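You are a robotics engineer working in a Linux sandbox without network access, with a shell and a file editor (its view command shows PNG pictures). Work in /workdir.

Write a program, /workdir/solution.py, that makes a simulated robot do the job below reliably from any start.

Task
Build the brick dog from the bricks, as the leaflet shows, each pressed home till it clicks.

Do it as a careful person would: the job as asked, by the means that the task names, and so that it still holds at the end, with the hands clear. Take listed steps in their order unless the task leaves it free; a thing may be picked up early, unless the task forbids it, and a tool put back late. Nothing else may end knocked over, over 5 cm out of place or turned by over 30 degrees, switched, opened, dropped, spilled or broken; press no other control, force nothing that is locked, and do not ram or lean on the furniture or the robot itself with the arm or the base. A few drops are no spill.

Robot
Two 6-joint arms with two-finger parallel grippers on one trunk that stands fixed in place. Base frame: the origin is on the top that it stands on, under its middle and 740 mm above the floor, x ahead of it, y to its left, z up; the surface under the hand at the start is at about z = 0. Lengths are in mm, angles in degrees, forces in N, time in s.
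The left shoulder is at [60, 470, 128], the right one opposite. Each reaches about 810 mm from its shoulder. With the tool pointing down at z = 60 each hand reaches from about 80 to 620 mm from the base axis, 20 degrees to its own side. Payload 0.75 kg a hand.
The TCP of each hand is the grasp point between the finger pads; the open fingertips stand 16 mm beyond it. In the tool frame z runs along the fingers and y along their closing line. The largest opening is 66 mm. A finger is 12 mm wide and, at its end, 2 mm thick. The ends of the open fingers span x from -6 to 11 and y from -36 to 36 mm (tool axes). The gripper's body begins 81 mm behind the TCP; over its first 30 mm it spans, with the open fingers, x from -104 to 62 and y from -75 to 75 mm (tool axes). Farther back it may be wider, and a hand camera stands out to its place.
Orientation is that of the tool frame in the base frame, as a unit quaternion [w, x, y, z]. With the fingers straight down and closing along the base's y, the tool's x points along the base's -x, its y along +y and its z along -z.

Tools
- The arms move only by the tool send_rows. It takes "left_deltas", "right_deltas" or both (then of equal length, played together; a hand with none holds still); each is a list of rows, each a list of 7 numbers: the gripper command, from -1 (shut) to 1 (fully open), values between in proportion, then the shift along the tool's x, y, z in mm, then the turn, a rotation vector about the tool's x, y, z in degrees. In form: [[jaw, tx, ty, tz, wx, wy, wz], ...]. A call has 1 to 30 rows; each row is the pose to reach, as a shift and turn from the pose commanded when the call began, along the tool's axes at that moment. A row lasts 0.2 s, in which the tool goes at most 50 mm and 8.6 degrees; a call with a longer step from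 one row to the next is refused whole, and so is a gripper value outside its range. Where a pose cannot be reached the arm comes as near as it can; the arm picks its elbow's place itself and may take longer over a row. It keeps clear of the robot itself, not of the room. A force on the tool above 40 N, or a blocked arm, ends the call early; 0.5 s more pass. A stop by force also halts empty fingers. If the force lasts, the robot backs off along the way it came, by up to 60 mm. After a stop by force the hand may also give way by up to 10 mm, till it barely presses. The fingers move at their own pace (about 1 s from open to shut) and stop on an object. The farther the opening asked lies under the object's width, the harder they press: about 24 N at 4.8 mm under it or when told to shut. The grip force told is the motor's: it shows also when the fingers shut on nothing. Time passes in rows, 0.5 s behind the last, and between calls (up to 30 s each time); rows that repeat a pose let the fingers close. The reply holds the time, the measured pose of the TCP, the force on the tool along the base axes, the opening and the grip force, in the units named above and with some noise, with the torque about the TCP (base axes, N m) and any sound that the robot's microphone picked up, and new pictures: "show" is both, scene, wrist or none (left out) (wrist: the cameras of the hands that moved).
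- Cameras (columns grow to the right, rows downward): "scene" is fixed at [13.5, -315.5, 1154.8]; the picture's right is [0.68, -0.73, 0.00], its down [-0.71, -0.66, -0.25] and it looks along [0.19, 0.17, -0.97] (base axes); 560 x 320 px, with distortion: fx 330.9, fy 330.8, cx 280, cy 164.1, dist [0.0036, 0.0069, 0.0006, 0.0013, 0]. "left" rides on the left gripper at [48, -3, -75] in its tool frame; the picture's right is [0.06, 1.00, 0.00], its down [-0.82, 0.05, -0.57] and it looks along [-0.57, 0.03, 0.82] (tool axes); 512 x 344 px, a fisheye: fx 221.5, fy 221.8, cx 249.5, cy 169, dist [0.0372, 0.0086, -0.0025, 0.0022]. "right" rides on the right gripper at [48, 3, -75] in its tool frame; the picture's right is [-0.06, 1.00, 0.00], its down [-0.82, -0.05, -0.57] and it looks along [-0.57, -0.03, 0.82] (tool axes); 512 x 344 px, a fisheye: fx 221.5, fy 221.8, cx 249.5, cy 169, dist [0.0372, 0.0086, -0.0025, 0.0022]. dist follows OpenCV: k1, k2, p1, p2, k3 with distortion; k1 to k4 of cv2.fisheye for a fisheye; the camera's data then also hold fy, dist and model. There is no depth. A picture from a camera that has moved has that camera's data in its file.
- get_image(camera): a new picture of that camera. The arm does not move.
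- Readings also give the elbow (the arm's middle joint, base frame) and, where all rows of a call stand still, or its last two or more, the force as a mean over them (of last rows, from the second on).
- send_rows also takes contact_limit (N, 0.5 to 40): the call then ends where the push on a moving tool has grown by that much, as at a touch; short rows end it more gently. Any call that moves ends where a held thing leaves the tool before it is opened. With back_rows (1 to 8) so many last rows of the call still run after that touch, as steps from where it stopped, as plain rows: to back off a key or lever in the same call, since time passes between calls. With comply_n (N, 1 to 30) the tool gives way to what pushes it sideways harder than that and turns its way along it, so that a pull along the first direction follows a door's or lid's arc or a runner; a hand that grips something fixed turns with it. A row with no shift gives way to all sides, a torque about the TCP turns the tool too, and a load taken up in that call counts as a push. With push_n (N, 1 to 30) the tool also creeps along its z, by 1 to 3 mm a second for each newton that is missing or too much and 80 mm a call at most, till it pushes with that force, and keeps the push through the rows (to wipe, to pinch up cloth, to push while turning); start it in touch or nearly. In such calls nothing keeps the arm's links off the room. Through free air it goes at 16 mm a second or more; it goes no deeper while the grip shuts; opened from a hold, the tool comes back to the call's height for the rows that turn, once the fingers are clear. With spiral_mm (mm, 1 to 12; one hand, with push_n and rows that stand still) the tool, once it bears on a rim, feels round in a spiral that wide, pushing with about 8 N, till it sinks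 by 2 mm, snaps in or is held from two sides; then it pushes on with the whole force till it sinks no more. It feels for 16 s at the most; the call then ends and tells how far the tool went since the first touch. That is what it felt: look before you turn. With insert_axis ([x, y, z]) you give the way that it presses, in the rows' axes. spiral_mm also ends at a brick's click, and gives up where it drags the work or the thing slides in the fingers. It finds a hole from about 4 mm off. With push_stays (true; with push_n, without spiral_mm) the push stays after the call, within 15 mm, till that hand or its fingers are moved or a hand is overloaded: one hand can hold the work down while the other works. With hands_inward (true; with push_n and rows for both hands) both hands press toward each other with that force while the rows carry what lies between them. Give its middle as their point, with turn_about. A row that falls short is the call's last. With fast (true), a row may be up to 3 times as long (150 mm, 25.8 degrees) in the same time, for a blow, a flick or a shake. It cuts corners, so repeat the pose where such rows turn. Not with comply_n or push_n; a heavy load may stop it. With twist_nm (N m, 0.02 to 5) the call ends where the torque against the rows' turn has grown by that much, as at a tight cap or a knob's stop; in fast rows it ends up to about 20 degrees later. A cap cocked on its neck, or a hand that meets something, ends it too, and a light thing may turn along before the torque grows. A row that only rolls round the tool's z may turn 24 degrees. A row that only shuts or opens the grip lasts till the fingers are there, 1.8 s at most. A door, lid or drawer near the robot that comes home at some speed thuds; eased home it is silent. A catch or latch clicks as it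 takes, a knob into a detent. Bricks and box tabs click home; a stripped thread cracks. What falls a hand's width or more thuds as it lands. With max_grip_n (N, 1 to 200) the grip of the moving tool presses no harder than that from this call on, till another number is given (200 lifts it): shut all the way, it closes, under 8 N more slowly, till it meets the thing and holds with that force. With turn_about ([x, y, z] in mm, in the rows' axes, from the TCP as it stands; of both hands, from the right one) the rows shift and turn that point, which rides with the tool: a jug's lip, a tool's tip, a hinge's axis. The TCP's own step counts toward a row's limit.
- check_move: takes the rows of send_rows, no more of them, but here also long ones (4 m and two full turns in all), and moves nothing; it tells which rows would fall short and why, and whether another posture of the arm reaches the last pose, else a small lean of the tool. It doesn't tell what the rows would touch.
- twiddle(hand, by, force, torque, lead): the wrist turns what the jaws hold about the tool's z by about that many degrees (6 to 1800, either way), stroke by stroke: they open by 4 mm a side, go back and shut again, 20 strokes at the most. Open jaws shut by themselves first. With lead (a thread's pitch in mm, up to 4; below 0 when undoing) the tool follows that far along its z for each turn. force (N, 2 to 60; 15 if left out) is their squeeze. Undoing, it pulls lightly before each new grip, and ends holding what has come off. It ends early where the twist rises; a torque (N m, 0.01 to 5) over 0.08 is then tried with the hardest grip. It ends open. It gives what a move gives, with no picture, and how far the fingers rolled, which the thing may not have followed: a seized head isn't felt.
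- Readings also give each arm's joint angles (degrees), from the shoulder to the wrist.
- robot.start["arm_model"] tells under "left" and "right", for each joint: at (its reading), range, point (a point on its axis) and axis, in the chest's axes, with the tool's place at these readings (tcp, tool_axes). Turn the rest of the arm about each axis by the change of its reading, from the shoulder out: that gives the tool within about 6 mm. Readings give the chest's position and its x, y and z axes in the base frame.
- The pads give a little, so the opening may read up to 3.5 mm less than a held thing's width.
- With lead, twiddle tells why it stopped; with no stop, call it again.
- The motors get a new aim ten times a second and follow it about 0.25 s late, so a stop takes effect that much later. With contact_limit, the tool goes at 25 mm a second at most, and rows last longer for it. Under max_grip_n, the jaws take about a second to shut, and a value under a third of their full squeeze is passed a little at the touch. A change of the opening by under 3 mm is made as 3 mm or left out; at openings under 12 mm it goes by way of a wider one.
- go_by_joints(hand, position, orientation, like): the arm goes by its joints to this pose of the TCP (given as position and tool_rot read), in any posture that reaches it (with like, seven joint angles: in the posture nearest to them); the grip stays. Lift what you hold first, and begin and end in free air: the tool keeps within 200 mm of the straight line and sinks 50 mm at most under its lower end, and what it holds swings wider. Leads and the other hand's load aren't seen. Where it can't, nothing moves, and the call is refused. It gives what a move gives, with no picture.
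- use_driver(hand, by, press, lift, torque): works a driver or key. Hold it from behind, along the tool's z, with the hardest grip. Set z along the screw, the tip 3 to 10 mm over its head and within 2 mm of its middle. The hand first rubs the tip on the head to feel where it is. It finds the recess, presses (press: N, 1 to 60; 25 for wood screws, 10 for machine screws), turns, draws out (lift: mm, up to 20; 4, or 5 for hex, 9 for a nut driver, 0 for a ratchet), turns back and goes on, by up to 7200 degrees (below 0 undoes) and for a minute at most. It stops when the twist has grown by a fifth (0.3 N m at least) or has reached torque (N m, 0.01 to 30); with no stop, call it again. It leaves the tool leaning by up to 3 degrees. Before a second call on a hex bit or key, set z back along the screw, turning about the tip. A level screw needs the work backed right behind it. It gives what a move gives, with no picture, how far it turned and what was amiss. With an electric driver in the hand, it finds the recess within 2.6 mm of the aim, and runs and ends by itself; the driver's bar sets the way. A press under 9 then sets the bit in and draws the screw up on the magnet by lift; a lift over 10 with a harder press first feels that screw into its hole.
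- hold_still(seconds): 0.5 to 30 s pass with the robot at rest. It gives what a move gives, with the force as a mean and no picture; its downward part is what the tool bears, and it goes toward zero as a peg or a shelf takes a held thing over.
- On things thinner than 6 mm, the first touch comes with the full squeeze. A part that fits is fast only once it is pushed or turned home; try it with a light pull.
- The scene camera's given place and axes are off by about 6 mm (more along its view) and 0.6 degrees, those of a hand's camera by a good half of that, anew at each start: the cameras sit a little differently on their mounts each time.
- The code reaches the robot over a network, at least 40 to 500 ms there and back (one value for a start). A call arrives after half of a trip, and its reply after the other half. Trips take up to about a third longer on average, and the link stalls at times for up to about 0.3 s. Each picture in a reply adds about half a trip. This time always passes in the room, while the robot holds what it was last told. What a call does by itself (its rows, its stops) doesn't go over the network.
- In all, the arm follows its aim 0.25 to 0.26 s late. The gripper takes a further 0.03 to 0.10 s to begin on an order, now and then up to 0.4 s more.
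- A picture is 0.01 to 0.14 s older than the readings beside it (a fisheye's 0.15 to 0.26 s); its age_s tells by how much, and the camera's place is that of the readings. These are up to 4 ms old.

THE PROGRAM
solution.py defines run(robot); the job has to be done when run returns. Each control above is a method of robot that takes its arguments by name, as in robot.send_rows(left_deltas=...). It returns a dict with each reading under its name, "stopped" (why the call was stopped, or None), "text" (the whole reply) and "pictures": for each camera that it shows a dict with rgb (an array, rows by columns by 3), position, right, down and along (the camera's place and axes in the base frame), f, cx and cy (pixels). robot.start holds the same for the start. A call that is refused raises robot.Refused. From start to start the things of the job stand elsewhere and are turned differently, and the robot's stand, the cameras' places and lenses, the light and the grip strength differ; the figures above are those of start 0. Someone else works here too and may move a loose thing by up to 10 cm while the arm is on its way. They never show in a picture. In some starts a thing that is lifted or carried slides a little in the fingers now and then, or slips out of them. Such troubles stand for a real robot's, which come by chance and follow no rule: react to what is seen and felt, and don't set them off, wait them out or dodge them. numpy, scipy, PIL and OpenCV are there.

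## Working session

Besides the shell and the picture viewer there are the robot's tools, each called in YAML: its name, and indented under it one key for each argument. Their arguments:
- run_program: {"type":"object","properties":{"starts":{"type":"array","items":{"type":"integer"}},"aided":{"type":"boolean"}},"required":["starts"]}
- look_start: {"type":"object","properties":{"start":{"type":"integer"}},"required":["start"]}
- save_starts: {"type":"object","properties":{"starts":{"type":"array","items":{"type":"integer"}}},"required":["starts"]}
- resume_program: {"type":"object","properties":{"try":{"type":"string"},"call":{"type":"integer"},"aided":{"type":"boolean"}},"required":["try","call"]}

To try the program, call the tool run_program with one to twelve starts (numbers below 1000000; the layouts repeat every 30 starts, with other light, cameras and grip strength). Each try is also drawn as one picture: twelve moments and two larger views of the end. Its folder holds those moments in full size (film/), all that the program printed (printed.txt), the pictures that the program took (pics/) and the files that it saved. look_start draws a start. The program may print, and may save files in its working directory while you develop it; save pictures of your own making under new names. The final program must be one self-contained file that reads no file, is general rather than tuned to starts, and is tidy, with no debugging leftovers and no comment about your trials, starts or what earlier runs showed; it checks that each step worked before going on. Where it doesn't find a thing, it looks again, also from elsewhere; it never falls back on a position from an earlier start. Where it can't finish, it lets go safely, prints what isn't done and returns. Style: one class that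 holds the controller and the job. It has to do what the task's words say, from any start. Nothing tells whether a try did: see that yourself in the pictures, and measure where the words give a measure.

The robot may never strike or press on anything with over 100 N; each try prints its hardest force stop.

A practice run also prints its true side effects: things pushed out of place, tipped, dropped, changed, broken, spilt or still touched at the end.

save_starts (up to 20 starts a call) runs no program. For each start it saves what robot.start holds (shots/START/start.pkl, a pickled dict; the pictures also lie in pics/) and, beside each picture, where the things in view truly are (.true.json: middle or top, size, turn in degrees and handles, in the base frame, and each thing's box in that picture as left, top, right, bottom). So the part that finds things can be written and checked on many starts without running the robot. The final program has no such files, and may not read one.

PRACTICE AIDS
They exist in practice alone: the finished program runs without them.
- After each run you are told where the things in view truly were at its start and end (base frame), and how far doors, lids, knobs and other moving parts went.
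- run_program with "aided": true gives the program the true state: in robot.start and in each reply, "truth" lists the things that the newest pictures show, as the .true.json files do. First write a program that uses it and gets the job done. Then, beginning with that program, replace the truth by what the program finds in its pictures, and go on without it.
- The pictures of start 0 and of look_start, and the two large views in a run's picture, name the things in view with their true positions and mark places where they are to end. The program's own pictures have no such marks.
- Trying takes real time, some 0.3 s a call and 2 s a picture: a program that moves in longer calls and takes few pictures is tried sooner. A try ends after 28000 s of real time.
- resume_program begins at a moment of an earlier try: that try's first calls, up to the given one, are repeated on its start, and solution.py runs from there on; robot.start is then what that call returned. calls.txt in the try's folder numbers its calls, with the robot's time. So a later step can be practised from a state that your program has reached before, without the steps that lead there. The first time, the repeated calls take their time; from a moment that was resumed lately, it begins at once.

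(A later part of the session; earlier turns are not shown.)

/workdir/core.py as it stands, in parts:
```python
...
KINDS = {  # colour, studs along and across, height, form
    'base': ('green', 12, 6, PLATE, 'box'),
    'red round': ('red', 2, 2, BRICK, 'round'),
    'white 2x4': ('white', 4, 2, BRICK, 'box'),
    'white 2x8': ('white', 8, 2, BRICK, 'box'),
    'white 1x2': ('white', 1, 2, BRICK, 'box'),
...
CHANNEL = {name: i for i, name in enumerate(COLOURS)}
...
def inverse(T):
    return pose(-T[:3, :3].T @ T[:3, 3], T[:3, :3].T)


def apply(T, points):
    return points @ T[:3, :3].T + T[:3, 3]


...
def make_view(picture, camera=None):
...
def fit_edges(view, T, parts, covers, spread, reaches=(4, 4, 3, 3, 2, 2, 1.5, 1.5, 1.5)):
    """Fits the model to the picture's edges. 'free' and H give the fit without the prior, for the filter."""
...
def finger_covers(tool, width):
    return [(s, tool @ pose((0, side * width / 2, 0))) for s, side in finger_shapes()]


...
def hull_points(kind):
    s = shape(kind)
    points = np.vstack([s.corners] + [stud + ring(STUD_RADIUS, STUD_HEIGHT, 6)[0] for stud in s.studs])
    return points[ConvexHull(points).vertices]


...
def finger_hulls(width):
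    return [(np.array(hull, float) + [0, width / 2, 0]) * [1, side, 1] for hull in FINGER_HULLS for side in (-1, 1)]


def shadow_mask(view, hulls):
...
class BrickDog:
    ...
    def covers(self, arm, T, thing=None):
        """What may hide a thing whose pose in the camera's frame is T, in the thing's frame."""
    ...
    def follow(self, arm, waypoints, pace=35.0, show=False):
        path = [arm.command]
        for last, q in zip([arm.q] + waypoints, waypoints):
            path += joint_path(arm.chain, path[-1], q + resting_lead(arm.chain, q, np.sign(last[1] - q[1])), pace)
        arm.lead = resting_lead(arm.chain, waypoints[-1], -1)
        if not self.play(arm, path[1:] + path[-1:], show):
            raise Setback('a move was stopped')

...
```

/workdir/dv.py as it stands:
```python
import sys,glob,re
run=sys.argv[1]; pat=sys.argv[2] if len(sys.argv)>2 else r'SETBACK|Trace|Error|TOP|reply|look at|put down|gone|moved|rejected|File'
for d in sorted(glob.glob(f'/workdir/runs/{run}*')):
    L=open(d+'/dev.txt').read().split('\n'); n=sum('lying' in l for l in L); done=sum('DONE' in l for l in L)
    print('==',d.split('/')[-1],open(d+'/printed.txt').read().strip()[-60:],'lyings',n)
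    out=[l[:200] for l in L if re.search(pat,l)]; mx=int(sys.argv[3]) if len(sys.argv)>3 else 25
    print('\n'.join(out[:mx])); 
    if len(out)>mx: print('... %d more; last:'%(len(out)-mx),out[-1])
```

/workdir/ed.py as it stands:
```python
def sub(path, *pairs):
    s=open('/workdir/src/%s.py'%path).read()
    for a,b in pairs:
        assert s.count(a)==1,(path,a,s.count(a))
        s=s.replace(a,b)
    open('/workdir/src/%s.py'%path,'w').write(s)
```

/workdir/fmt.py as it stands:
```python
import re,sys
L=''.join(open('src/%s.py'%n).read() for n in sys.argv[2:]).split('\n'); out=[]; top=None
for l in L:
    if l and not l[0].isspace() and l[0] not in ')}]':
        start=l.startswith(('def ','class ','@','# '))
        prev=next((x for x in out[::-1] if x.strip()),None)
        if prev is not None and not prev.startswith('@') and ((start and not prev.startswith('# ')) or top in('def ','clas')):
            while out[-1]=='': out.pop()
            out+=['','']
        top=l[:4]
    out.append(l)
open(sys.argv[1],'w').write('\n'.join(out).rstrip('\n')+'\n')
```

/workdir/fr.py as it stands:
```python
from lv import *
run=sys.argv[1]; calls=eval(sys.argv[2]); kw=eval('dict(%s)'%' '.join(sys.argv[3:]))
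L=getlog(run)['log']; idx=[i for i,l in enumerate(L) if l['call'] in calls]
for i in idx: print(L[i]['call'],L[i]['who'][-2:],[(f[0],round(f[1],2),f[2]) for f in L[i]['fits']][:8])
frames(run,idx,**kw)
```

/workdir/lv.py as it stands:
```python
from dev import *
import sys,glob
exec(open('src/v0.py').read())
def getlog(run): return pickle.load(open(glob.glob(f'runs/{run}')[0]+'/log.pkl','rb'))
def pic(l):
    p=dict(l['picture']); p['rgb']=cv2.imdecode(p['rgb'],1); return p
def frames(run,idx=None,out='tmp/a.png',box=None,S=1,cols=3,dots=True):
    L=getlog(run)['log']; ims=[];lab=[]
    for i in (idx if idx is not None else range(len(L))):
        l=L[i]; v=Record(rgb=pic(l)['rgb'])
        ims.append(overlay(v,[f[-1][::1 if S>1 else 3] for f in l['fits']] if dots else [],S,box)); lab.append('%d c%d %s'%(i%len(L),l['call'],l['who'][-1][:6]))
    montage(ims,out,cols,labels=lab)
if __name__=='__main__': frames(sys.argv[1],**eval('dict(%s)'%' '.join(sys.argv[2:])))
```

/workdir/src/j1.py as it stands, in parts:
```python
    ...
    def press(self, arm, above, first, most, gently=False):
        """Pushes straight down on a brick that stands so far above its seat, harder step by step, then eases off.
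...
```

```bash
cd /workdir && export OMP_NUM_THREADS=1 OPENBLAS_NUM_THREADS=1; cat src/d0.py; python fr.py 026_start5 "(168,169,170,171,172,173,186,191,203)" "S=1"
```

```text
# Finding things in a picture

COMPASS = np.c_[np.cos(np.arange(24) * np.pi / 12), np.sin(np.arange(24) * np.pi / 12)]
FAMILIES = (('white', 'black'), ('orange',), ('red',), ('blue',))
UP, UPRIGHT = np.array([0.0, 0.0, 1.0]), np.eye(4)

def symmetry(kind):
    s = shape(kind)
    return 360 if s.form == 'slope' else 90 if s.half[0] == s.half[1] else 180

def family(kind):
    return next(colours for colours in FAMILIES if KINDS[kind][0] in colours)

@lru_cache(None)
def hull_points(kind):
    s = shape(kind)
    points = np.vstack([s.corners] + [stud + ring(STUD_RADIUS, STUD_HEIGHT, 6)[0] for stud in s.studs])
    return points[ConvexHull(points).vertices]

def resting(kind, rotation, level=0.0):
    """The pose of a turned piece with its middle over the origin and its lowest point on a level."""
    x, y, _ = rotation[:, 2] * shape(kind).height / 2
    return pose((-x, -y, level - (hull_points(kind) @ rotation[2]).min()), rotation)

@lru_cache(None)
def attitudes(kind):
    """All the ways that a fallen piece may be tipped, each with whether it then lies flat on a face."""
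    ways = []
    for tilt in range(0, 181, 15):
        step = 15 if 30 < tilt < 150 else 30 if tilt % 180 else 360
        for side in range(0, symmetry(kind), step):
            rotation = turn(y=tilt) @ turn(z=side)
            ways.append((rotation, (shape(kind).planes[:, :3] @ rotation[2]).min() < -0.99))
    return ways

def finger_hulls(width):
    return [(np.array(hull, float) + [0, width / 2, 0]) * [1, side, 1] for hull in FINGER_HULLS for side in (-1, 1)]

def shadow_mask(view, hulls):
    mask, back = np.zeros(view.usable.shape, np.uint8), inverse(view.camera)
    for corners in hulls:
        for face in apply(back, corners)[ConvexHull(corners).simplices]:
            border = np.vstack([np.linspace(a, b, 8) for a, b in zip(face, np.roll(face, -1, 0))])
            if border[:, 2].max() > 0:
                cv2.fillPoly(mask, [project(view, border).round().astype(np.int32)], 1)
    return mask

def on_level(view, uv, z):
    directions, eye = rays(view, uv) @ view.camera[:3, :3].T, view.camera[:3, 3]
    return eye + directions * ((z - eye[2]) / np.minimum(directions[:, 2:], -0.05))

def is_below(view, point):
    eye = view.camera[:3, 3]
    return np.linalg.norm(point[:2] - eye[:2]) < 1.25 * eye[2] + 20

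def patches(view, colours, hidden, widest=None):
    """Outlines of what has one of the colours; with widest (px), without the parts that are wider than that."""
    chance = sum(view.colour[CHANNEL[c]] for c in colours)
    mask = cv2.morphologyEx((chance > 0.5).astype(np.uint8), cv2.MORPH_CLOSE, np.ones((3, 3)))
    mask &= view.usable & (hidden == 0)
    if widest:
        core = cv2.distanceTransform(np.pad(mask, 1, mode='edge'), cv2.DIST_L2, 5)[1:-1, 1:-1] > widest / 2
        mask &= cv2.distanceTransform(1 - core.astype(np.uint8), cv2.DIST_L2, 5) > widest * 0.54 + 1
    mask = cv2.morphologyEx(mask, cv2.MORPH_OPEN, np.ones((3, 3)))
    return [c for c in cv2.findContours(mask, cv2.RETR_EXTERNAL, cv2.CHAIN_APPROX_NONE)[0] if cv2.contourArea(c) > 30]

def sheets(view, hidden):
    """Outlines of white things that are larger than any brick."""
    return [c for c in patches(view, ('white',), hidden) if np.ptp(on_level(view, c, 0), axis=0).max() > 190]

def sheet_feet(view, hidden):
    """Where standing sheets meet the table, as x and the span of y."""
    bare = view.colour[CHANNEL['wood']] * (hidden == 0)
    for outline in sheets(view, hidden):
        points = on_level(view, outline, 0)
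        before = project(view, apply(inverse(view.camera), points - [7, 0, 0]))
        foot = points[(points[:, 0] < np.percentile(points[:, 0], 3) + 12) & (sample(bare, before) > 0.5)]
        if len(foot) > 40 and np.ptp(foot[:, 1]) > 70 and foot[:, 0].min() > 400:
            yield np.median(foot[:, 0]), foot[:, 1].min(), foot[:, 1].max()

def sheet_mask(view, hidden, foot):
    """The pixels of the leaflet; where its foot is known, without a white brick that lies before it."""
    mask = cv2.drawContours(np.zeros_like(hidden), sheets(view, hidden), -1, 1, cv2.FILLED)
    v, u = np.nonzero(mask)
    if foot and len(u):
        points = on_level(view, np.c_[u, v], 0)
        mask[v, u] = (points[:, 0] > foot[0] - 6) | (points[:, 1] < foot[1] - 30) | (points[:, 1] > foot[2] + 30)
    return mask

def blobs(view, hidden, foot, families=FAMILIES):
    """Coloured patches. 'cut' is the share of the outline that something hides; 'sure' tells the directions without."""
    sheet = sheet_mask(view, hidden, foot)
    blocked, beside = (cv2.dilate(mask, np.ones((3, 3), np.uint8)) for mask in (hidden | (1 - view.usable), sheet))
    for colours in families:
        for contour in patches(view, colours, hidden | sheet, 70 * view.K[0, 0] / (view.camera[2, 3] - BRICK)):
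            u, v = contour[:, 0].T
            moments, spans = cv2.moments(cv2.convexHull(contour)), contour[:, 0] @ COMPASS.T
            touching = (blocked | beside)[v, u]
            yield Record(colours=colours, shares={c: view.colour[CHANNEL[c]][v, u].mean() for c in colours},
                         spans=spans.max(0), sure=touching[spans.argmax(0)] == 0, cut=(blocked[v, u] if foot else touching).mean(),
                         centre=np.array([moments['m10'], moments['m01']]) / moments['m00'], area=moments['m00'])

def outline_guesses(view, blob, kind, rest=UPRIGHT):
    """Places and turns at which the silhouette of a piece that rests so fits the blob, with the misfit in mm."""
    s, points, level = shape(kind), apply(rest, hull_points(kind)), abs(rest[2, 2]) > 0.99
    centre = on_level(view, blob.centre, (points[:, 2].min() + points[:, 2].max()) / 2 - 1)[0] * [1, 1, 0]
    yaws = np.arange(0, symmetry(kind) if level else 360, 3.0)
    turns = Rotation.from_rotvec(np.outer(yaws, UP), degrees=True).as_matrix()
    back = inverse(view.camera)
    uv = project(view, apply(back, points @ turns.transpose(0, 2, 1) + centre))
    J = (project(view, apply(back, centre + np.eye(3)[:2])) - project(view, apply(back, centre))).T
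    size, weights = np.sqrt(abs(np.linalg.det(J))), np.where(blob.sure, 1.0, 0.1)
    gaps = blob.spans - (uv @ COMPASS.T).max(1) - (1.2 if s.colour == 'black' else 0.3)
    shifts = np.linalg.lstsq(COMPASS @ J * weights[:, None], (gaps * weights).T, rcond=None)[0].T
    gaps -= shifts @ (COMPASS @ J).T
    gaps = np.where(blob.sure | (gaps > 0), gaps, 0.1 * gaps)
    misfit = np.sqrt(gaps.var(1) + 0.3 * gaps.mean(1) ** 2) / size
    if s.form == 'round' and level:
        chosen = range(0, len(yaws), 5)
    else:
        chosen = np.flatnonzero((misfit <= np.roll(misfit, 1)) & (misfit < np.roll(misfit, -1)))
        chosen = sorted(chosen, key=lambda k: misfit[k])[:2 if level and s.form == 'box' else 4]
    return [Record(kind=kind, misfit=misfit[k], size=size, place=flat(*(centre[:2] + shifts[k]), 0, yaws[k]) @ rest) for k in chosen]

def judge(view, blob, guess, covers, spread, slack=2.5):
    """Fits a guess to the picture's edges, about its middle and along the table's axes, and scores it."""
    s, reach = shape(guess.kind), max(3, slack * guess.size)
    frame = pose(apply(guess.place, UP * s.height / 2))
    part = inverse(frame) @ guess.place
    guess.fit = fit_edges(view, inverse(view.camera) @ frame, [(s, part)], [(c, inverse(frame) @ p) for c, p in covers],
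                          spread, (reach, reach, max(3, reach / 2), 2, 2, 1.5, 1.5))
    guess.place = view.camera @ guess.fit.T @ part
    guess.score = (guess.fit.match - 0.15) * guess.fit.count ** 0.45 - 0.5 * guess.misfit + blob.shares[s.colour]
    return guess

def identify(view, blob, covers, spread):
    """The upright pieces on the table that the blob may be, the likeliest first."""
    guesses = [g for kind in KINDS if KINDS[kind][0] in blob.colours for g in outline_guesses(view, blob, kind)]
    blob.misfits = {g.kind: g.misfit for g in sorted(guesses, key=lambda g: -g.misfit)}
    least = min(blob.misfits.values(), default=0)
    guesses = [judge(view, blob, g, covers, spread) for g in guesses
               if g.misfit < min(least + 1.5, 2.8 + 0.03 * shape(g.kind).half[0])]
    return sorted((g for g in guesses if g.fit.match > 0.4), key=lambda g: -g.score)

def fallen_guess(view, blob, kind, levels, covers):
    """The pose, tipped in any way and on any of the levels, in which a piece explains the blob best."""
    flats, tipped = [], []
    for (rotation, is_flat), level in product(attitudes(kind), levels):
        (flats if is_flat else tipped).extend(outline_guesses(view, blob, kind, resting(kind, rotation, level)))
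    flats, tipped = (sorted((g for g in group if g.misfit < 4), key=lambda g: g.misfit)[:40] for group in (flats, tipped))
    for guess in flats:
        judge(view, blob, guess, covers, (5, 5, 2, 1, 1, 5)).score += 0.5
    for guess in tipped:
        judge(view, blob, guess, covers, (5, 5, 4, 8, 8, 6), 3.5)
    return max(flats + tipped, key=lambda g: g.score, default=None)

def plate_guess(view, hidden):
    """Where a rectangle of the base plate's size covers the most green and the least bare table."""
    free = (hidden == 0) & (view.usable > 0)
    green = np.argwhere(free & (view.colour[CHANNEL['green']] > 0.7))[:, ::-1]
    if len(green) < 300:
        return None
    centre, span = np.median(on_level(view, green[::5], PLATE), 0), np.arange(-240, 241, 3.0)
    grid = np.stack(np.meshgrid(span, span, indexing='ij'), -1)
    worth = ((view.colour[CHANNEL['green']] - view.colour[CHANNEL['wood']]) * free).astype(np.float32)
    best = None
    for yaw in np.arange(0, 180, 3.0):
        points = grid @ turn(z=yaw)[:, :2].T + centre
        cover = sample(worth, project(view, apply(inverse(view.camera), points)))
        sums = cv2.boxFilter(cover, -1, (33, 65), borderType=cv2.BORDER_CONSTANT)
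        k = np.unravel_index(sums.argmax(), sums.shape)
        if best is None or sums[k] > best.share:
            best = Record(share=sums[k], x=points[k][0], y=points[k][1], yaw=yaw)
    return best
168 ['look_at', 'scan'] [('base', 0.55, 2765), ('white 2x4', 0.67, 412), ('white 2x4', 0.68, 429), ('orange 2x3', 0.51, 331), ('white 2x8', 0.62, 764)]
169 ['look_at', 'scan'] [('base', 0.54, 2479), ('white 2x8', 0.65, 772), ('FALLEN', 0.59, 160)]
170 ['look_at', 'scan'] [('base', 0.61, 2266), ('black slope', 0.42, 171), ('FALLEN', 0.76, 212)]
171 ['approach', 'scan'] [('base', 0.59, 2683), ('black slope', 0.3, 182)]
172 ['look_at', 'scan'] [('base', 0.57, 2769), ('white 2x8', 0.45, 770), ('white 2x4', 0.68, 422)]
173 ['look_at', 'scan'] [('base', 0.57, 1560), ('orange 2x2', 0.68, 251)]
186 ['look_at', 'scan'] [('base', 0.64, 397), ('white 2x4', 0.63, 411), ('FALLEN', 0.63, 173)]
191 ['look_at', 'scan'] [('base', 0.61, 1147), ('white 2x4', 0.65, 428), ('FALLEN', 0.83, 191)]
203 ['look_at', 'scan'] [('base', 0.56, 548), ('black 2x3', 0.57, 340), ('orange 2x3', 0.61, 296), ('red round', 0.44, 212), ('FALLEN', 0.83, 161)]
```

View /workdir/tmp/a.png

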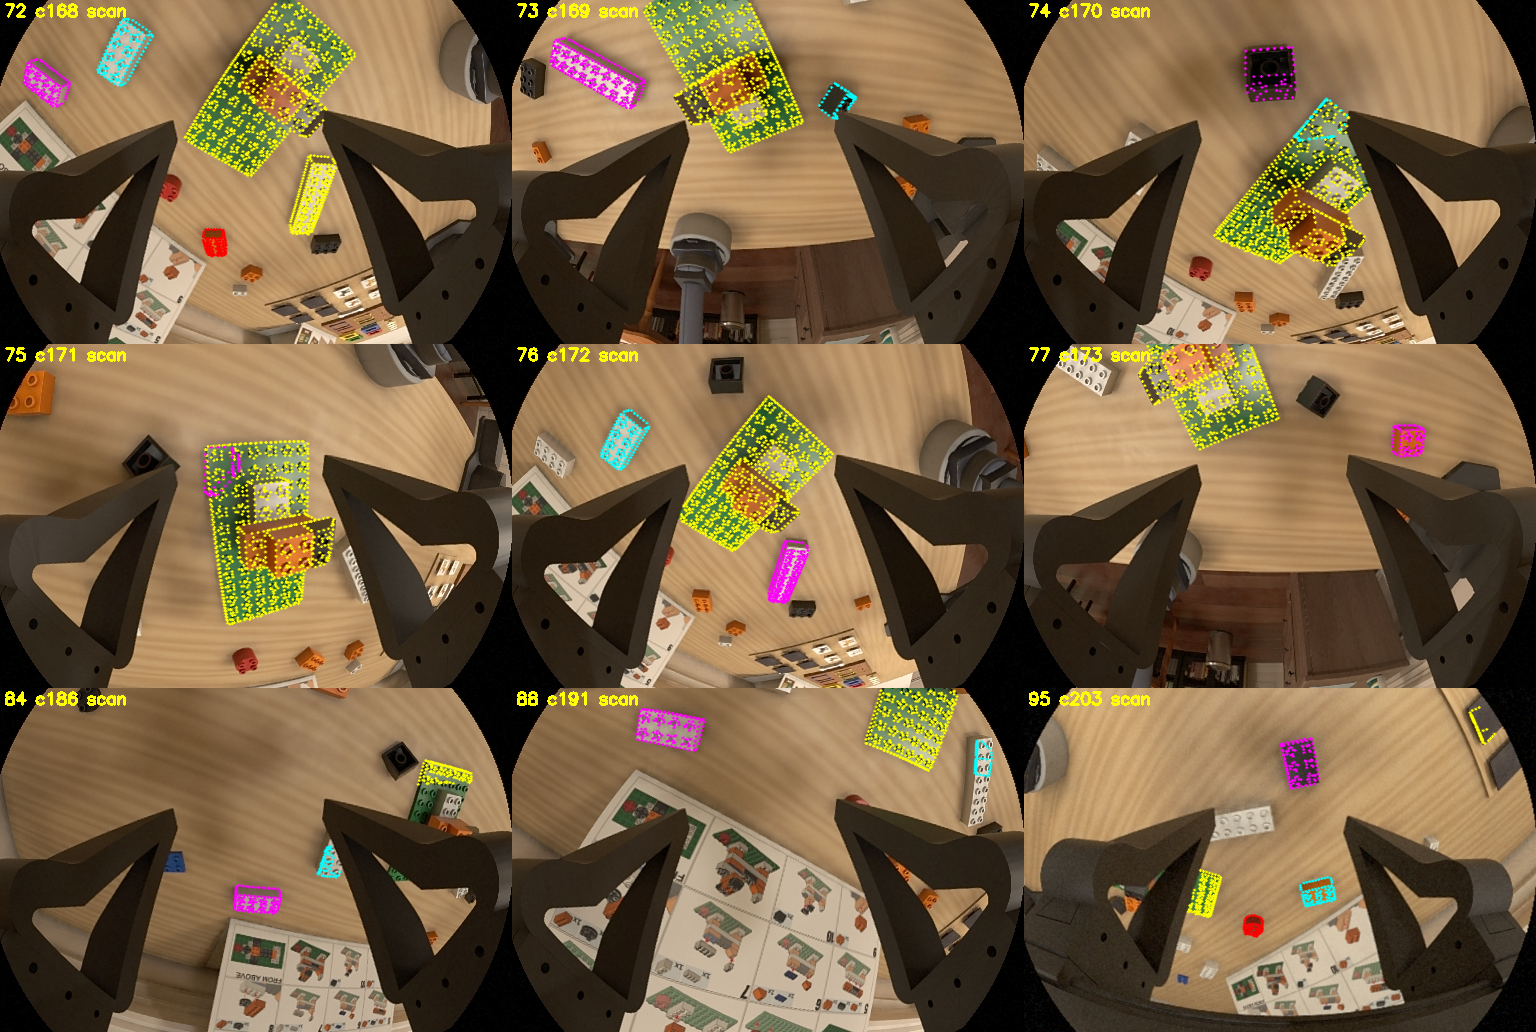

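```bash
cd /workdir && export OMP_NUM_THREADS=1 OPENBLAS_NUM_THREADS=1; cp -r src src_old6; cat > e1.py <<'E'
from ed import sub
sub('v0',("4.3, 4.7, 2.9, 4.0, 2.6","4.3, 4.7, 2.9, 6.7, 2.6"))
sub('j0',("""            return fit_edges(view, inverse(arm.mount) @ guess, parts, finger_covers(inverse(guess), arm.width), spread)""",
"""            T = inverse(arm.mount) @ guess
            return fit_edges(view, T, parts, self.covers(arm, T, arm.held), spread)"""))
sub('p0',("""def pushing_poses(step):""",'''def is_engaged(lying, doubt=0.0):
    """The deeper a piece has sunk, the surer it is that its studs are in."""
    return lying.aside < doubt + np.interp(lying.above, (2.3, 3.3, 4.0, 4.6, 5.2), (2.5, 1.0, 0.5, 0.4, 0))

def pushing_poses(step):'''),(", popped=False",""))
sub('j1',("""            for aside in (1.3, 0.5):
                if self.sounds > sounds or lying.aside > aside:
                    break
                force = self.press(arm, lying.above, 29 if lying.aside < 0.5 else 16, 29, step.overhangs)
""","""            for doubt in (0.8, 0):
                if self.sounds > sounds or not is_engaged(lying, doubt):
                    break
                force = self.press(arm, lying.above, 29 if is_engaged(lying) else 16, 29, step.overhangs)
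"""),
("""            caught = self.sounds > sounds or (lying.above < 3.3 and lying.aside < 1) or (lying.above < 4.2 and lying.aside < 0.5)
""","""            caught = self.sounds > sounds or is_engaged(lying)
"""),
("""                    self.follow(arm, [landed], 3)
""","""                    self.follow(arm, [landed], 3)
                    self.press(arm, lying.above + 1, 29, 29, step.overhangs)
"""),
("""(lying is None or lying.aside > (5 if self.pops else 1.5))""","""not (lying and is_engaged(lying, 5 if self.pops else 1))"""))
E
python e1.py; sh mk.sh; cat mk.sh; python dv.py 025 "lying" 400 | grep lying | awk '{print $5, $7}' | sort -k2 -n | awk '{printf "%s/%s ", $1,$2}' | fold -w 200
```

```text
cd /workdir; python fmt.py core.py v0 k0 d0 g0 p0 j0 j1; python fmt.py final.py v0 k0 d0 g0 p0 j0 j1 z0
cat core.py src/dev_tail.py $1 > solution.py; cd tmp; python -c "import sys; sys.path.insert(0,'..'); import solution"
4.07/-8.03 0.83/-2.82 1.37/-2.81 1.94/-2.77 2.86/-0.73 0.23/-0.57 1.91/-0.40 0.19/-0.27 0.51/-0.23 clicks/t clicks/t clicks/t clicks/t clicks/t clicks/t 0.96/0.15 3.79/0.15 3.42/0.49 0.61/0.72 0.51/1.
22 2.42/1.97 0.78/2.31 0.38/2.35 0.46/2.37 0.65/2.38 1.30/2.40 0.18/2.42 0.24/2.48 0.29/2.65 0.26/2.73 0.25/2.74 0.47/2.83 0.40/2.86 0.26/2.94 0.38/2.97 0.97/3.05 0.59/3.12 1.11/3.16 0.17/3.28 0.22/3.
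30 0.18/3.31 0.21/3.31 0.35/3.35 0.65/3.36 3.92/3.39 0.45/3.41 0.73/3.44 0.69/3.45 0.84/3.46 0.25/3.48 0.35/3.49 0.23/3.50 0.64/3.51 3.25/3.53 0.74/3.54 0.52/3.56 0.22/3.59 2.75/3.63 0.23/3.65 0.58/3.
71 0.65/3.72 0.31/3.73 0.18/3.75 0.77/3.80 0.74/3.85 0.35/3.88 0.97/3.89 0.21/3.90 0.41/3.90 0.27/3.94 1.44/3.97 0.35/3.99 0.81/4.02 0.20/4.05 0.34/4.07 0.56/4.09 0.46/4.11 0.78/4.12 1.08/4.16 0.58/4.
19 1.25/4.19 0.48/4.20 0.53/4.20 0.57/4.20 0.51/4.25 0.89/4.25 1.72/4.26 0.47/4.28 0.45/4.29 1.13/4.30 0.60/4.35 0.75/4.40 1.15/4.40 0.43/4.41 1.28/4.41 1.45/4.41 0.95/4.42 1.00/4.42 1.37/4.43 0.24/4.
44 0.48/4.44 1.20/4.45 0.21/4.46 0.72/4.51 0.84/4.52 0.91/4.52 1.32/4.55 0.98/4.56 0.74/4.58 0.89/4.61 0.20/4.63 0.21/4.64 1.84/4.73 0.36/4.74 1.23/4.74 1.01/4.75 0.92/4.78 0.18/4.81 0.15/4.86 0.37/4.
87 0.62/4.89 0.29/4.90 0.50/4.96 0.63/4.96 0.72/4.97 0.60/4.99 0.77/5.11 0.27/5.15 0.91/5.17 0.35/5.18 1.11/5.18 0.62/5.24 0.77/5.26 1.24/5.26 1.43/5.26 1.47/5.28 1.15/5.30 0.58/5.33 0.84/5.36 0.54/5.
45 1.01/5.46 0.89/5.54 0.23/5.60 1.53/5.63 0.48/5.80 1.11/6.06 2.44/6.11 0.34/6.19 1.32/6.58 1.12/6.65 1.90/6.85 3.23/8.34 2.06/8.91 3.35/8.97 
```

```bash
cd /workdir && export OMP_NUM_THREADS=1 OPENBLAS_NUM_THREADS=1; cat > z3.py <<'E'
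from lv import *
from core import *
np.set_printoptions(suppress=True,precision=2,linewidth=160)
res={}
for run in sorted(glob.glob('runs/02[56]_*')):
    L=getlog(run[5:])['log']
    for l in L[::3]:
        fs=[f for f in l['fits'] if f[0] not in('base','held','FALLEN') and f[1]>.5]
        if not fs: continue
        v=make_view(pic(l),l['camera']); hid=shadow_mask(v,[apply(l['tool'],h) for h in finger_hulls(l['width'])])
        for f in fs:
            ins=shadow_mask(v,[apply(v.camera@f[3],hull_points(f[0]))]); ar=cv2.dilate(ins,np.ones((7,7),np.uint8))-ins
            ok=(hid==0)&(v.usable>0); c=KINDS[f[0]][0]; ch=v.colour[CHANNEL[c]]
            res.setdefault(c,[]).append((ch[(ins>0)&ok].mean(),ch[(ar>0)&ok].mean(),v.colour[0][(ins>0)&ok].mean()))
for c,r in res.items(): print(c,len(r),np.percentile(r,[1,5,50,95,99],axis=0).T.tolist().__repr__()[:0],*np.percentile(r,[1,5,50,95,99],axis=0).T)
E
python z3.py
```

```text
white 161  [0.07 0.55 0.91 0.99 1.  ] [0.   0.   0.04 0.31 0.39] [0.   0.   0.08 0.3  0.45]
black 113  [0.45 0.61 0.73 0.9  0.93] [0.   0.   0.   0.05 0.1 ] [0.01 0.04 0.16 0.31 0.34]
orange 261  [nan nan nan nan nan] [nan nan nan nan nan] [nan nan nan nan nan]
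blue 20  [0.78 0.78 0.86 0.93 0.94] [0. 0. 0. 0. 0.] [0.   0.   0.01 0.02 0.02]
red 18  [0.68 0.68 0.74 0.9  0.93] [0.   0.   0.   0.03 0.06] [0.01 0.01 0.07 0.11 0.11]/workdir/z3.py:14: RuntimeWarning: Mean of empty slice.
  res.setdefault(c,[]).append((ch[(ins>0)&ok].mean(),ch[(ar>0)&ok].mean(),v.colour[0][(ins>0)&ok].mean()))
numpy/_core/_methods.py:144: RuntimeWarning: invalid value encountered in divide
  ret = ret.dtype.type(ret / rcount)
```

run_program:
  starts: [2,7,8,10]
  aided: true

```text
start 2: the program ran to its end; ended at 1580 s after 659 calls; force stops 1, the hardest at 40 N; side effects: none; picture: runs/027_start2/film.png
truly, at the start (base frame, mm): green base plate middle [243.0, 126.0, 5.0], turned 97.0 degrees; white two-by-four brick middle [305.0, -319.0, 12.0], turned -86.0 degrees; white two-by-four brick middle [156.0, -15.0, 12.0], turned 177.0 degrees; red round brick middle [63.0, -276.0, 12.0], turned -39.0 degrees; orange two-by-two brick middle [272.0, -192.0, 12.0], turned -58.0 degrees; orange two-by-two brick middle [139.0, -218.0, 12.0], turned 119.0 degrees; white two-by-eight brick middle [438.0, 118.0, 12.0], turned -151.0 degrees; orange two-by-two brick middle [355.0, -403.0, 12.0], turned -140.0 degrees; black two-by-three brick middle [208.0, 370.0, 12.0], turned -42.0 degrees; orange two-by-three brick middle [343.0, -203.0, 12.0], turned -144.0 degrees; orange two-by-two sloped brick middle [335.0, 286.0, 12.0], turned -35.0 degrees; blue two-by-three building plate middle [547.0, -436.0, 5.0], turned -83.0 degrees; white one-by-two brick middle [356.0, 217.0, 12.0], turned -42.0 degrees; white two-by-four brick middle [374.0, -49.0, 12.0], turned -31.0 degrees; orange two-by-four brick middle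 [456.0, 23.0, 12.0], turned -11.0 degrees; black round plate middle [210.0, -345.0, 5.0], turned -60.0 degrees
truly, at the end (base frame, mm): green base plate middle [228.0, 121.0, 5.0], turned 99.0 degrees; white two-by-four brick middle [233.0, 89.0, 101.0], turned -82.0 degrees; white two-by-four brick middle [219.0, 184.0, 18.0], turned -171.0 degrees; red round brick middle [240.0, 42.0, 18.0], turned 9.0 degrees; orange two-by-two brick middle [233.0, 89.0, 37.0], turned 9.0 degrees; orange two-by-two brick middle [232.0, 105.0, 140.0], turned -171.0 degrees; white two-by-eight brick middle [226.0, 136.0, 57.0], turned 99.0 degrees; orange two-by-two brick middle [219.0, 184.0, 76.0], turned -81.0 degrees; black two-by-three brick middle [225.0, 144.0, 76.0], turned -81.0 degrees; orange two-by-two sloped brick middle [219.0, 184.0, 95.0], turned -81.0 degrees; white one-by-two brick middle [218.0, 192.0, 114.0], turned -172.0 degrees; white two-by-four brick middle [233.0, 89.0, 18.0], turned 9.0 degrees; orange two-by-four brick middle [231.0, 105.0, 121.0], turned -172.0 degrees; black round plate middle [236.0, 73.0, 114.0], turned -172.0 degrees; black two-by-two sloped brick middle [200.0, 100.0, 140.0], turned -171.0 degrees; black two-by-two sloped brick middle [263.0, 110.0, 139.0], turned 9.0 degrees
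The dog is built, and every piece has been pressed home.
parts 18 joints 18 sounds 18 t 1580.0 cpu 90

start 7: the program ran to its end; ended at 2226 s after 4318 calls; force stops 1, the hardest at 40 N; side effects: none; picture: runs/027_start7/film.png
truly, at the start (base frame, mm): green base plate middle [271.0, -68.0, 5.0], turned 26.0 degrees; white two-by-four brick middle [310.0, -280.0, 12.0], turned 168.0 degrees; white two-by-four brick middle [347.0, -350.0, 12.0], turned -22.0 degrees; red round brick middle [296.0, -194.0, 12.0], turned -145.0 degrees; orange two-by-two brick middle [143.0, -199.0, 12.0], turned -124.0 degrees; orange two-by-two brick middle [195.0, -459.0, 12.0], turned 161.0 degrees; white two-by-eight brick middle [542.0, 154.0, 12.0], turned -32.0 degrees; orange two-by-two brick middle [431.0, -193.0, 12.0], turned -94.0 degrees; black two-by-three brick middle [463.0, -135.0, 12.0], turned 168.0 degrees; orange two-by-three brick middle [453.0, -1.0, 12.0], turned -66.0 degrees; orange two-by-two sloped brick middle [299.0, 191.0, 12.0], turned 90.0 degrees; blue two-by-three building plate middle [207.0, -559.0, 5.0], turned -39.0 degrees; white one-by-two brick middle [183.0, 174.0, 12.0], turned 97.0 degrees; white two-by-four brick middle [354.0, -471.0, 12.0], turned -146.0 degrees; orange two-by-four brick middle [402.0, 77.0, 12.0], turned 131.0 degrees; black round plate middle [280.0, -522.0, 5.0], turned -73.0 degrees
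truly, at the end (base frame, mm): green base plate middle [271.0, -63.0, 5.0], turned 30.0 degrees; white two-by-four brick middle [298.0, -47.0, 101.0], turned -150.0 degrees; white two-by-four brick middle [298.0, -47.0, 18.0], turned 120.0 degrees; red round brick middle [340.0, -23.0, 18.0], turned -150.0 degrees; orange two-by-two brick middle [216.0, -96.0, 37.0], turned -60.0 degrees; orange two-by-two brick middle [195.0, -459.0, 12.0], turned 161.0 degrees; white two-by-eight brick middle [257.0, -71.0, 57.0], turned -150.0 degrees; orange two-by-two brick middle [298.0, -47.0, 37.0], turned 31.0 degrees; black two-by-three brick middle [250.0, -75.0, 76.0], turned 30.0 degrees; orange two-by-three brick middle [291.0, -51.0, 76.0], turned 30.0 degrees; orange two-by-two sloped brick middle [216.0, -96.0, 95.0], turned 30.0 degrees; blue two-by-three building plate middle [291.0, -51.0, 89.0], turned -150.0 degrees; white one-by-two brick middle [209.0, -99.0, 114.0], turned 121.0 degrees; white two-by-four brick middle [216.0, -96.0, 18.0], turned -60.0 degrees; orange two-by-four brick middle [285.0, -55.0, 121.0], turned 121.0 degrees; black round plate middle [312.0, -39.0, 114.0], turned -60.0 degrees
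Not finished: gave up on the orange 2x2. Not on yet: orange 2x2, black slope, black slope.
parts 15 joints 15 sounds 15 t 2225.5 cpu 269

start 8: the program ran to its end; ended at 450 s after 159 calls; force stops 0; side effects: none; picture: runs/027_start8/film.png
truly, at the start (base frame, mm): green base plate middle [74.0, 140.0, 5.0], turned 165.0 degrees; white two-by-four brick middle [118.0, -81.0, 12.0], turned -65.0 degrees; white two-by-four brick middle [237.0, -351.0, 12.0], turned -21.0 degrees; red round brick middle [397.0, -50.0, 12.0], turned 40.0 degrees; orange two-by-two brick middle [230.0, -263.0, 12.0], turned -28.0 degrees; orange two-by-two brick middle [403.0, -205.0, 12.0], turned -96.0 degrees; white two-by-eight brick middle [415.0, 180.0, 12.0], turned 87.0 degrees; orange two-by-two brick middle [13.0, -146.0, 12.0], turned -134.0 degrees; black two-by-three brick middle [309.0, 432.0, 12.0], turned -16.0 degrees; orange two-by-three brick middle [461.0, 333.0, 12.0], turned -57.0 degrees; orange two-by-two sloped brick middle [337.0, 162.0, 12.0], turned -54.0 degrees; blue two-by-three building plate middle [297.0, -155.0, 5.0], turned -77.0 degrees; white one-by-two brick middle [311.0, 224.0, 12.0], turned -129.0 degrees; white two-by-four brick middle [261.0, 61.0, 12.0], turned -69.0 degrees; orange two-by-four brick middle [234.0, 290.0, 12.0], turned 67.0 degrees; black round plate middle [223.0, -488.0, 5.0], turned 179.0 degrees
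truly, at the end (base frame, mm): green base plate middle [73.0, 139.0, 5.0], turned 165.0 degrees; white two-by-four brick middle [104.0, 130.0, 18.0], turned -105.0 degrees; white two-by-four brick middle [11.0, 156.0, 18.0], turned 75.0 degrees; red round brick middle [150.0, 118.0, 18.0], turned 75.0 degrees; orange two-by-two brick middle [230.0, -263.0, 12.0], turned -28.0 degrees; orange two-by-two brick middle [403.0, -205.0, 12.0], turned -96.0 degrees; white two-by-eight brick middle [415.0, 180.0, 12.0], turned 87.0 degrees; orange two-by-two brick middle [124.0, 5.0, 12.0], turned -180.0 degrees; black two-by-three brick middle [309.0, 432.0, 12.0], turned -16.0 degrees; orange two-by-three brick middle [461.0, 333.0, 12.0], turned -57.0 degrees; orange two-by-two sloped brick middle [337.0, 162.0, 12.0], turned -54.0 degrees; blue two-by-three building plate middle [297.0, -155.0, 5.0], turned -77.0 degrees; white one-by-two brick middle [311.0, 224.0, 12.0], turned -129.0 degrees; white two-by-four brick middle [215.0, 124.0, 12.0], turned -70.0 degrees; orange two-by-four brick middle [234.0, 290.0, 12.0], turned 67.0 degrees; black round plate middle [223.0, -488.0, 5.0], turned 179.0 degrees
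Not finished: gave up on the orange 2x2. Not on yet: orange 2x2, white 2x8, orange 2x3, black 2x3, orange 2x2, blue plate, orange slope, white 2x4, white 1x2, orange 2x4, black round, orange 2x2, black slope, black slope.
parts 4 joints 4 sounds 4 t 449.8 cpu 91

start 10: the program ran to its end; ended at 1710 s after 740 calls; force stops 2, the hardest at 45 N; side effects: none; picture: runs/027_start10/film.png
truly, at the start (base frame, mm): green base plate middle [321.0, -122.0, 5.0], turned -91.0 degrees; white two-by-four brick middle [342.0, -431.0, 12.0], turned 56.0 degrees; white two-by-four brick middle [190.0, -174.0, 12.0], turned 116.0 degrees; red round brick middle [428.0, -291.0, 12.0], turned 10.0 degrees; orange two-by-two brick middle [382.0, -354.0, 12.0], turned -171.0 degrees; orange two-by-two brick middle [442.0, -183.0, 12.0], turned 27.0 degrees; white two-by-eight brick middle [473.0, 145.0, 12.0], turned -80.0 degrees; orange two-by-two brick middle [407.0, -54.0, 12.0], turned -79.0 degrees; black two-by-three brick middle [252.0, 95.0, 12.0], turned 142.0 degrees; orange two-by-three brick middle [354.0, 80.0, 12.0], turned -176.0 degrees; orange two-by-two sloped brick middle [481.0, 273.0, 12.0], turned 120.0 degrees; blue two-by-three building plate middle [352.0, -530.0, 5.0], turned 155.0 degrees; white one-by-two brick middle [385.0, 320.0, 12.0], turned 83.0 degrees; white two-by-four brick middle [188.0, -550.0, 12.0], turned -59.0 degrees; orange two-by-four brick middle [189.0, -78.0, 12.0], turned -69.0 degrees; black round plate middle [465.0, -461.0, 5.0], turned -172.0 degrees
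truly, at the end (base frame, mm): green base plate middle [314.0, -131.0, 5.0], turned -91.0 degrees; white two-by-four brick middle [315.0, -99.0, 101.0], turned 89.0 degrees; white two-by-four brick middle [313.0, -195.0, 18.0], turned -1.0 degrees; red round brick middle [316.0, -51.0, 18.0], turned 89.0 degrees; orange two-by-two brick middle [313.0, -195.0, 37.0], turned 179.0 degrees; orange two-by-two brick middle [313.0, -195.0, 76.0], turned -1.0 degrees; white two-by-eight brick middle [314.0, -147.0, 57.0], turned -91.0 degrees; orange two-by-two brick middle [315.0, -99.0, 37.0], turned -1.0 degrees; black two-by-three brick middle [314.0, -155.0, 76.0], turned 89.0 degrees; orange two-by-three brick middle [315.0, -107.0, 76.0], turned 89.0 degrees; orange two-by-two sloped brick middle [313.0, -195.0, 95.0], turned 89.0 degrees; blue two-by-three building plate middle [314.0, -107.0, 89.0], turned -91.0 degrees; white one-by-two brick middle [313.0, -203.0, 114.0], turned -1.0 degrees; white two-by-four brick middle [315.0, -99.0, 18.0], turned -1.0 degrees; orange two-by-four brick middle [314.0, -115.0, 121.0], turned 179.0 degrees; black round plate middle [315.0, -83.0, 114.0], turned -1.0 degrees
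The dog is built, and every piece has been pressed home.
parts 18 joints 18 sounds 20 t 1710.1 cpu 115
```

```bash
cd /workdir; tail -45 runs/027_start7/dev.txt | cut -c1-220; echo =====; tail -50 runs/027_start8/dev.txt | cut -c1-220
```

```text
[1493 1589] SETBACK there is no way to grasp the orange 2x2
[1619 1589] look at [ 196.62 -462.68] 140
[1621 1616] SETBACK there is no way to grasp the orange 2x2
[1747 1616] look at [ 196.62 -462.68] 140
[1749 1643] SETBACK there is no way to grasp the orange 2x2
[1875 1643] look at [ 196.62 -462.69] 140
[1877 1670] SETBACK there is no way to grasp the orange 2x2
[2003 1670] look at [ 196.61 -462.7 ] 140
[2005 1698] SETBACK there is no way to grasp the orange 2x2
[2131 1698] look at [ 196.61 -462.69] 140
[2135 1735] SETBACK there is no way to grasp the orange 2x2
[2261 1735] look at [ 196.61 -462.69] 140
[2263 1763] SETBACK there is no way to grasp the orange 2x2
[2390 1766] look at [ 196.61 -462.69] 140
[2392 1792] SETBACK there is no way to grasp the orange 2x2
[2518 1792] look at [ 196.61 -462.69] 140
[2520 1819] SETBACK there is no way to grasp the orange 2x2
[2646 1819] look at [ 196.64 -462.68] 140
[2648 1846] SETBACK there is no way to grasp the orange 2x2
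[2774 1846] look at [ 196.64 -462.68] 140
[2776 1873] SETBACK there is no way to grasp the orange 2x2
[2902 1873] look at [ 196.64 -462.68] 140
[2904 1901] SETBACK there is no way to grasp the orange 2x2
[3030 1901] look at [ 196.64 -462.68] 140
[3034 1938] SETBACK there is no way to grasp the orange 2x2
[3160 1938] look at [ 196.65 -462.68] 140
[3162 1965] SETBACK there is no way to grasp the orange 2x2
[3288 1965] look at [ 196.64 -462.67] 140
[3290 1993] SETBACK there is no way to grasp the orange 2x2
[3416 1993] look at [ 196.64 -462.67] 140
[3418 2019] SETBACK there is no way to grasp the orange 2x2
[3544 2019] look at [ 196.64 -462.67] 140
[3546 2046] SETBACK there is no way to grasp the orange 2x2
[3672 2046] look at [ 196.64 -462.67] 140
[3674 2073] SETBACK there is no way to grasp the orange 2x2
[3800 2073] look at [ 196.64 -462.67] 140
[3802 2101] SETBACK there is no way to grasp the orange 2x2
[3929 2104] look at [ 196.64 -462.67] 140
[3931 2130] SETBACK there is no way to grasp the orange 2x2
[4057 2130] look at [ 196.64 -462.66] 140
[4061 2167] SETBACK there is no way to grasp the orange 2x2
[4187 2167] look at [ 196.64 -462.66] 140
[4189 2195] SETBACK there is no way to grasp the orange 2x2
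[4315 2195] look at [ 196.64 -462.66] 140
[4317 2222] SETBACK there is no way to grasp the orange 2x2
=====
[61 175]   lying aside 0.32 above 4.26 [-0.24 -0.13  4.26  0.03  0.13 -0.15] F 3.7 n 2 m 0.69 0.61
[70 185]   press 5/0.4 13/1.1 15/1.2 21/1.3 27/1.5 28/1.6 28/1.8 33/4.2 click -2/4.1
[72 188] DONE 0 white 2x4 pushes 0 pops 0 asks 4
[72 188] look at [120.97 -79.41] 105
[74 198] plan white 2x4 [124.52 -86.81 -65.9 ] left cost 0.3/0.0 (0, 0, 0, 0) 
[91 251]   lying aside 0.62 above 3.90 [-0.29  0.46  3.9   0.13 -0.05  0.18] F 2.3 n 4 m 0.69 0.65
[98 258]   press 6/0.8 11/0.9 16/1.1 20/1.2 21/1.9 22/3.9 click 2/3.9
[100 262] DONE 1 white 2x4 pushes 0 pops 0 asks 4
[100 262] plan red round [404.95 -58.59  41.63] right cost 1.3/0.4 (0, 0, -8, 0) 
[111 298]   grip 0.49 206 [ 0.77 -0.08 -0.4   0.24  1.28  0.17]
[114 306]   lying aside 0.57 above 2.80 [ 0.44 -0.3   2.8  -0.68 -1.52 -0.17] F -1.5 n 2 m 0.53 0.49
[119 312]   press 5/0.3 8/3.0 15/3.0 21/3.2 click -3/3.1
[121 316] DONE 2 red round pushes 0 pops 0 asks 4
[121 316] plan orange 2x2 [332.86  -3.11  24.86] left cost 0.1/0.0 (270, 0, 0, 0) 
[131 350]   grip 0.63 224 [-0.17 -0.05  2.02  0.21 -0.61  0.1 ]
[136 363]   lying aside 0.23 above 4.42 [-0.07 -0.22  4.42 -0.02  0.23 -0.01] F 3.1 n 2 m 0.60 0.54
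[141 369]   press 6/1.0 9/2.1 13/2.4 13/4.8 click -1/4.9
[143 372] DONE 3 orange 2x2 pushes 0 pops 0 asks 4
[143 372] plan orange 2x2 [  17.78 -151.34   45.44] right cost 1.7/0.4 (90, 0, -8, 0) 
[152 399] SETBACK there is no free way
[152 399] SETBACK there is no free way
[152 399] SETBACK there is no free way
[152 399] SETBACK there is no free way
[152 399] SETBACK there is no free way
[152 399] SETBACK there is no free way
[152 399] SETBACK there is no free way
[152 399] SETBACK there is no free way
[152 399] SETBACK there is no free way
[152 399] SETBACK there is no free way
[152 399] SETBACK there is no free way
[152 399] SETBACK there is no free way
[152 399] SETBACK there is no free way
[152 399] SETBACK there is no free way
[152 399] SETBACK there is no free way
[152 399] SETBACK there is no free way
[152 399] SETBACK there is no free way
[152 399] SETBACK there is no free way
[152 399] SETBACK there is no free way
[152 399] SETBACK there is no free way
[152 399] SETBACK there is no free way
[152 399] SETBACK there is no free way
[152 399] SETBACK there is no free way
[152 399] SETBACK there is no free way
[152 399] SETBACK there is no free way
[152 399] SETBACK there is no free way
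[152 399] SETBACK there is no free way
[152 399] SETBACK there is no free way
[152 399] SETBACK there is no free way
[152 399] put down orange 2x2 
[157 443]   at [129.18  -2.74  59.58]
```

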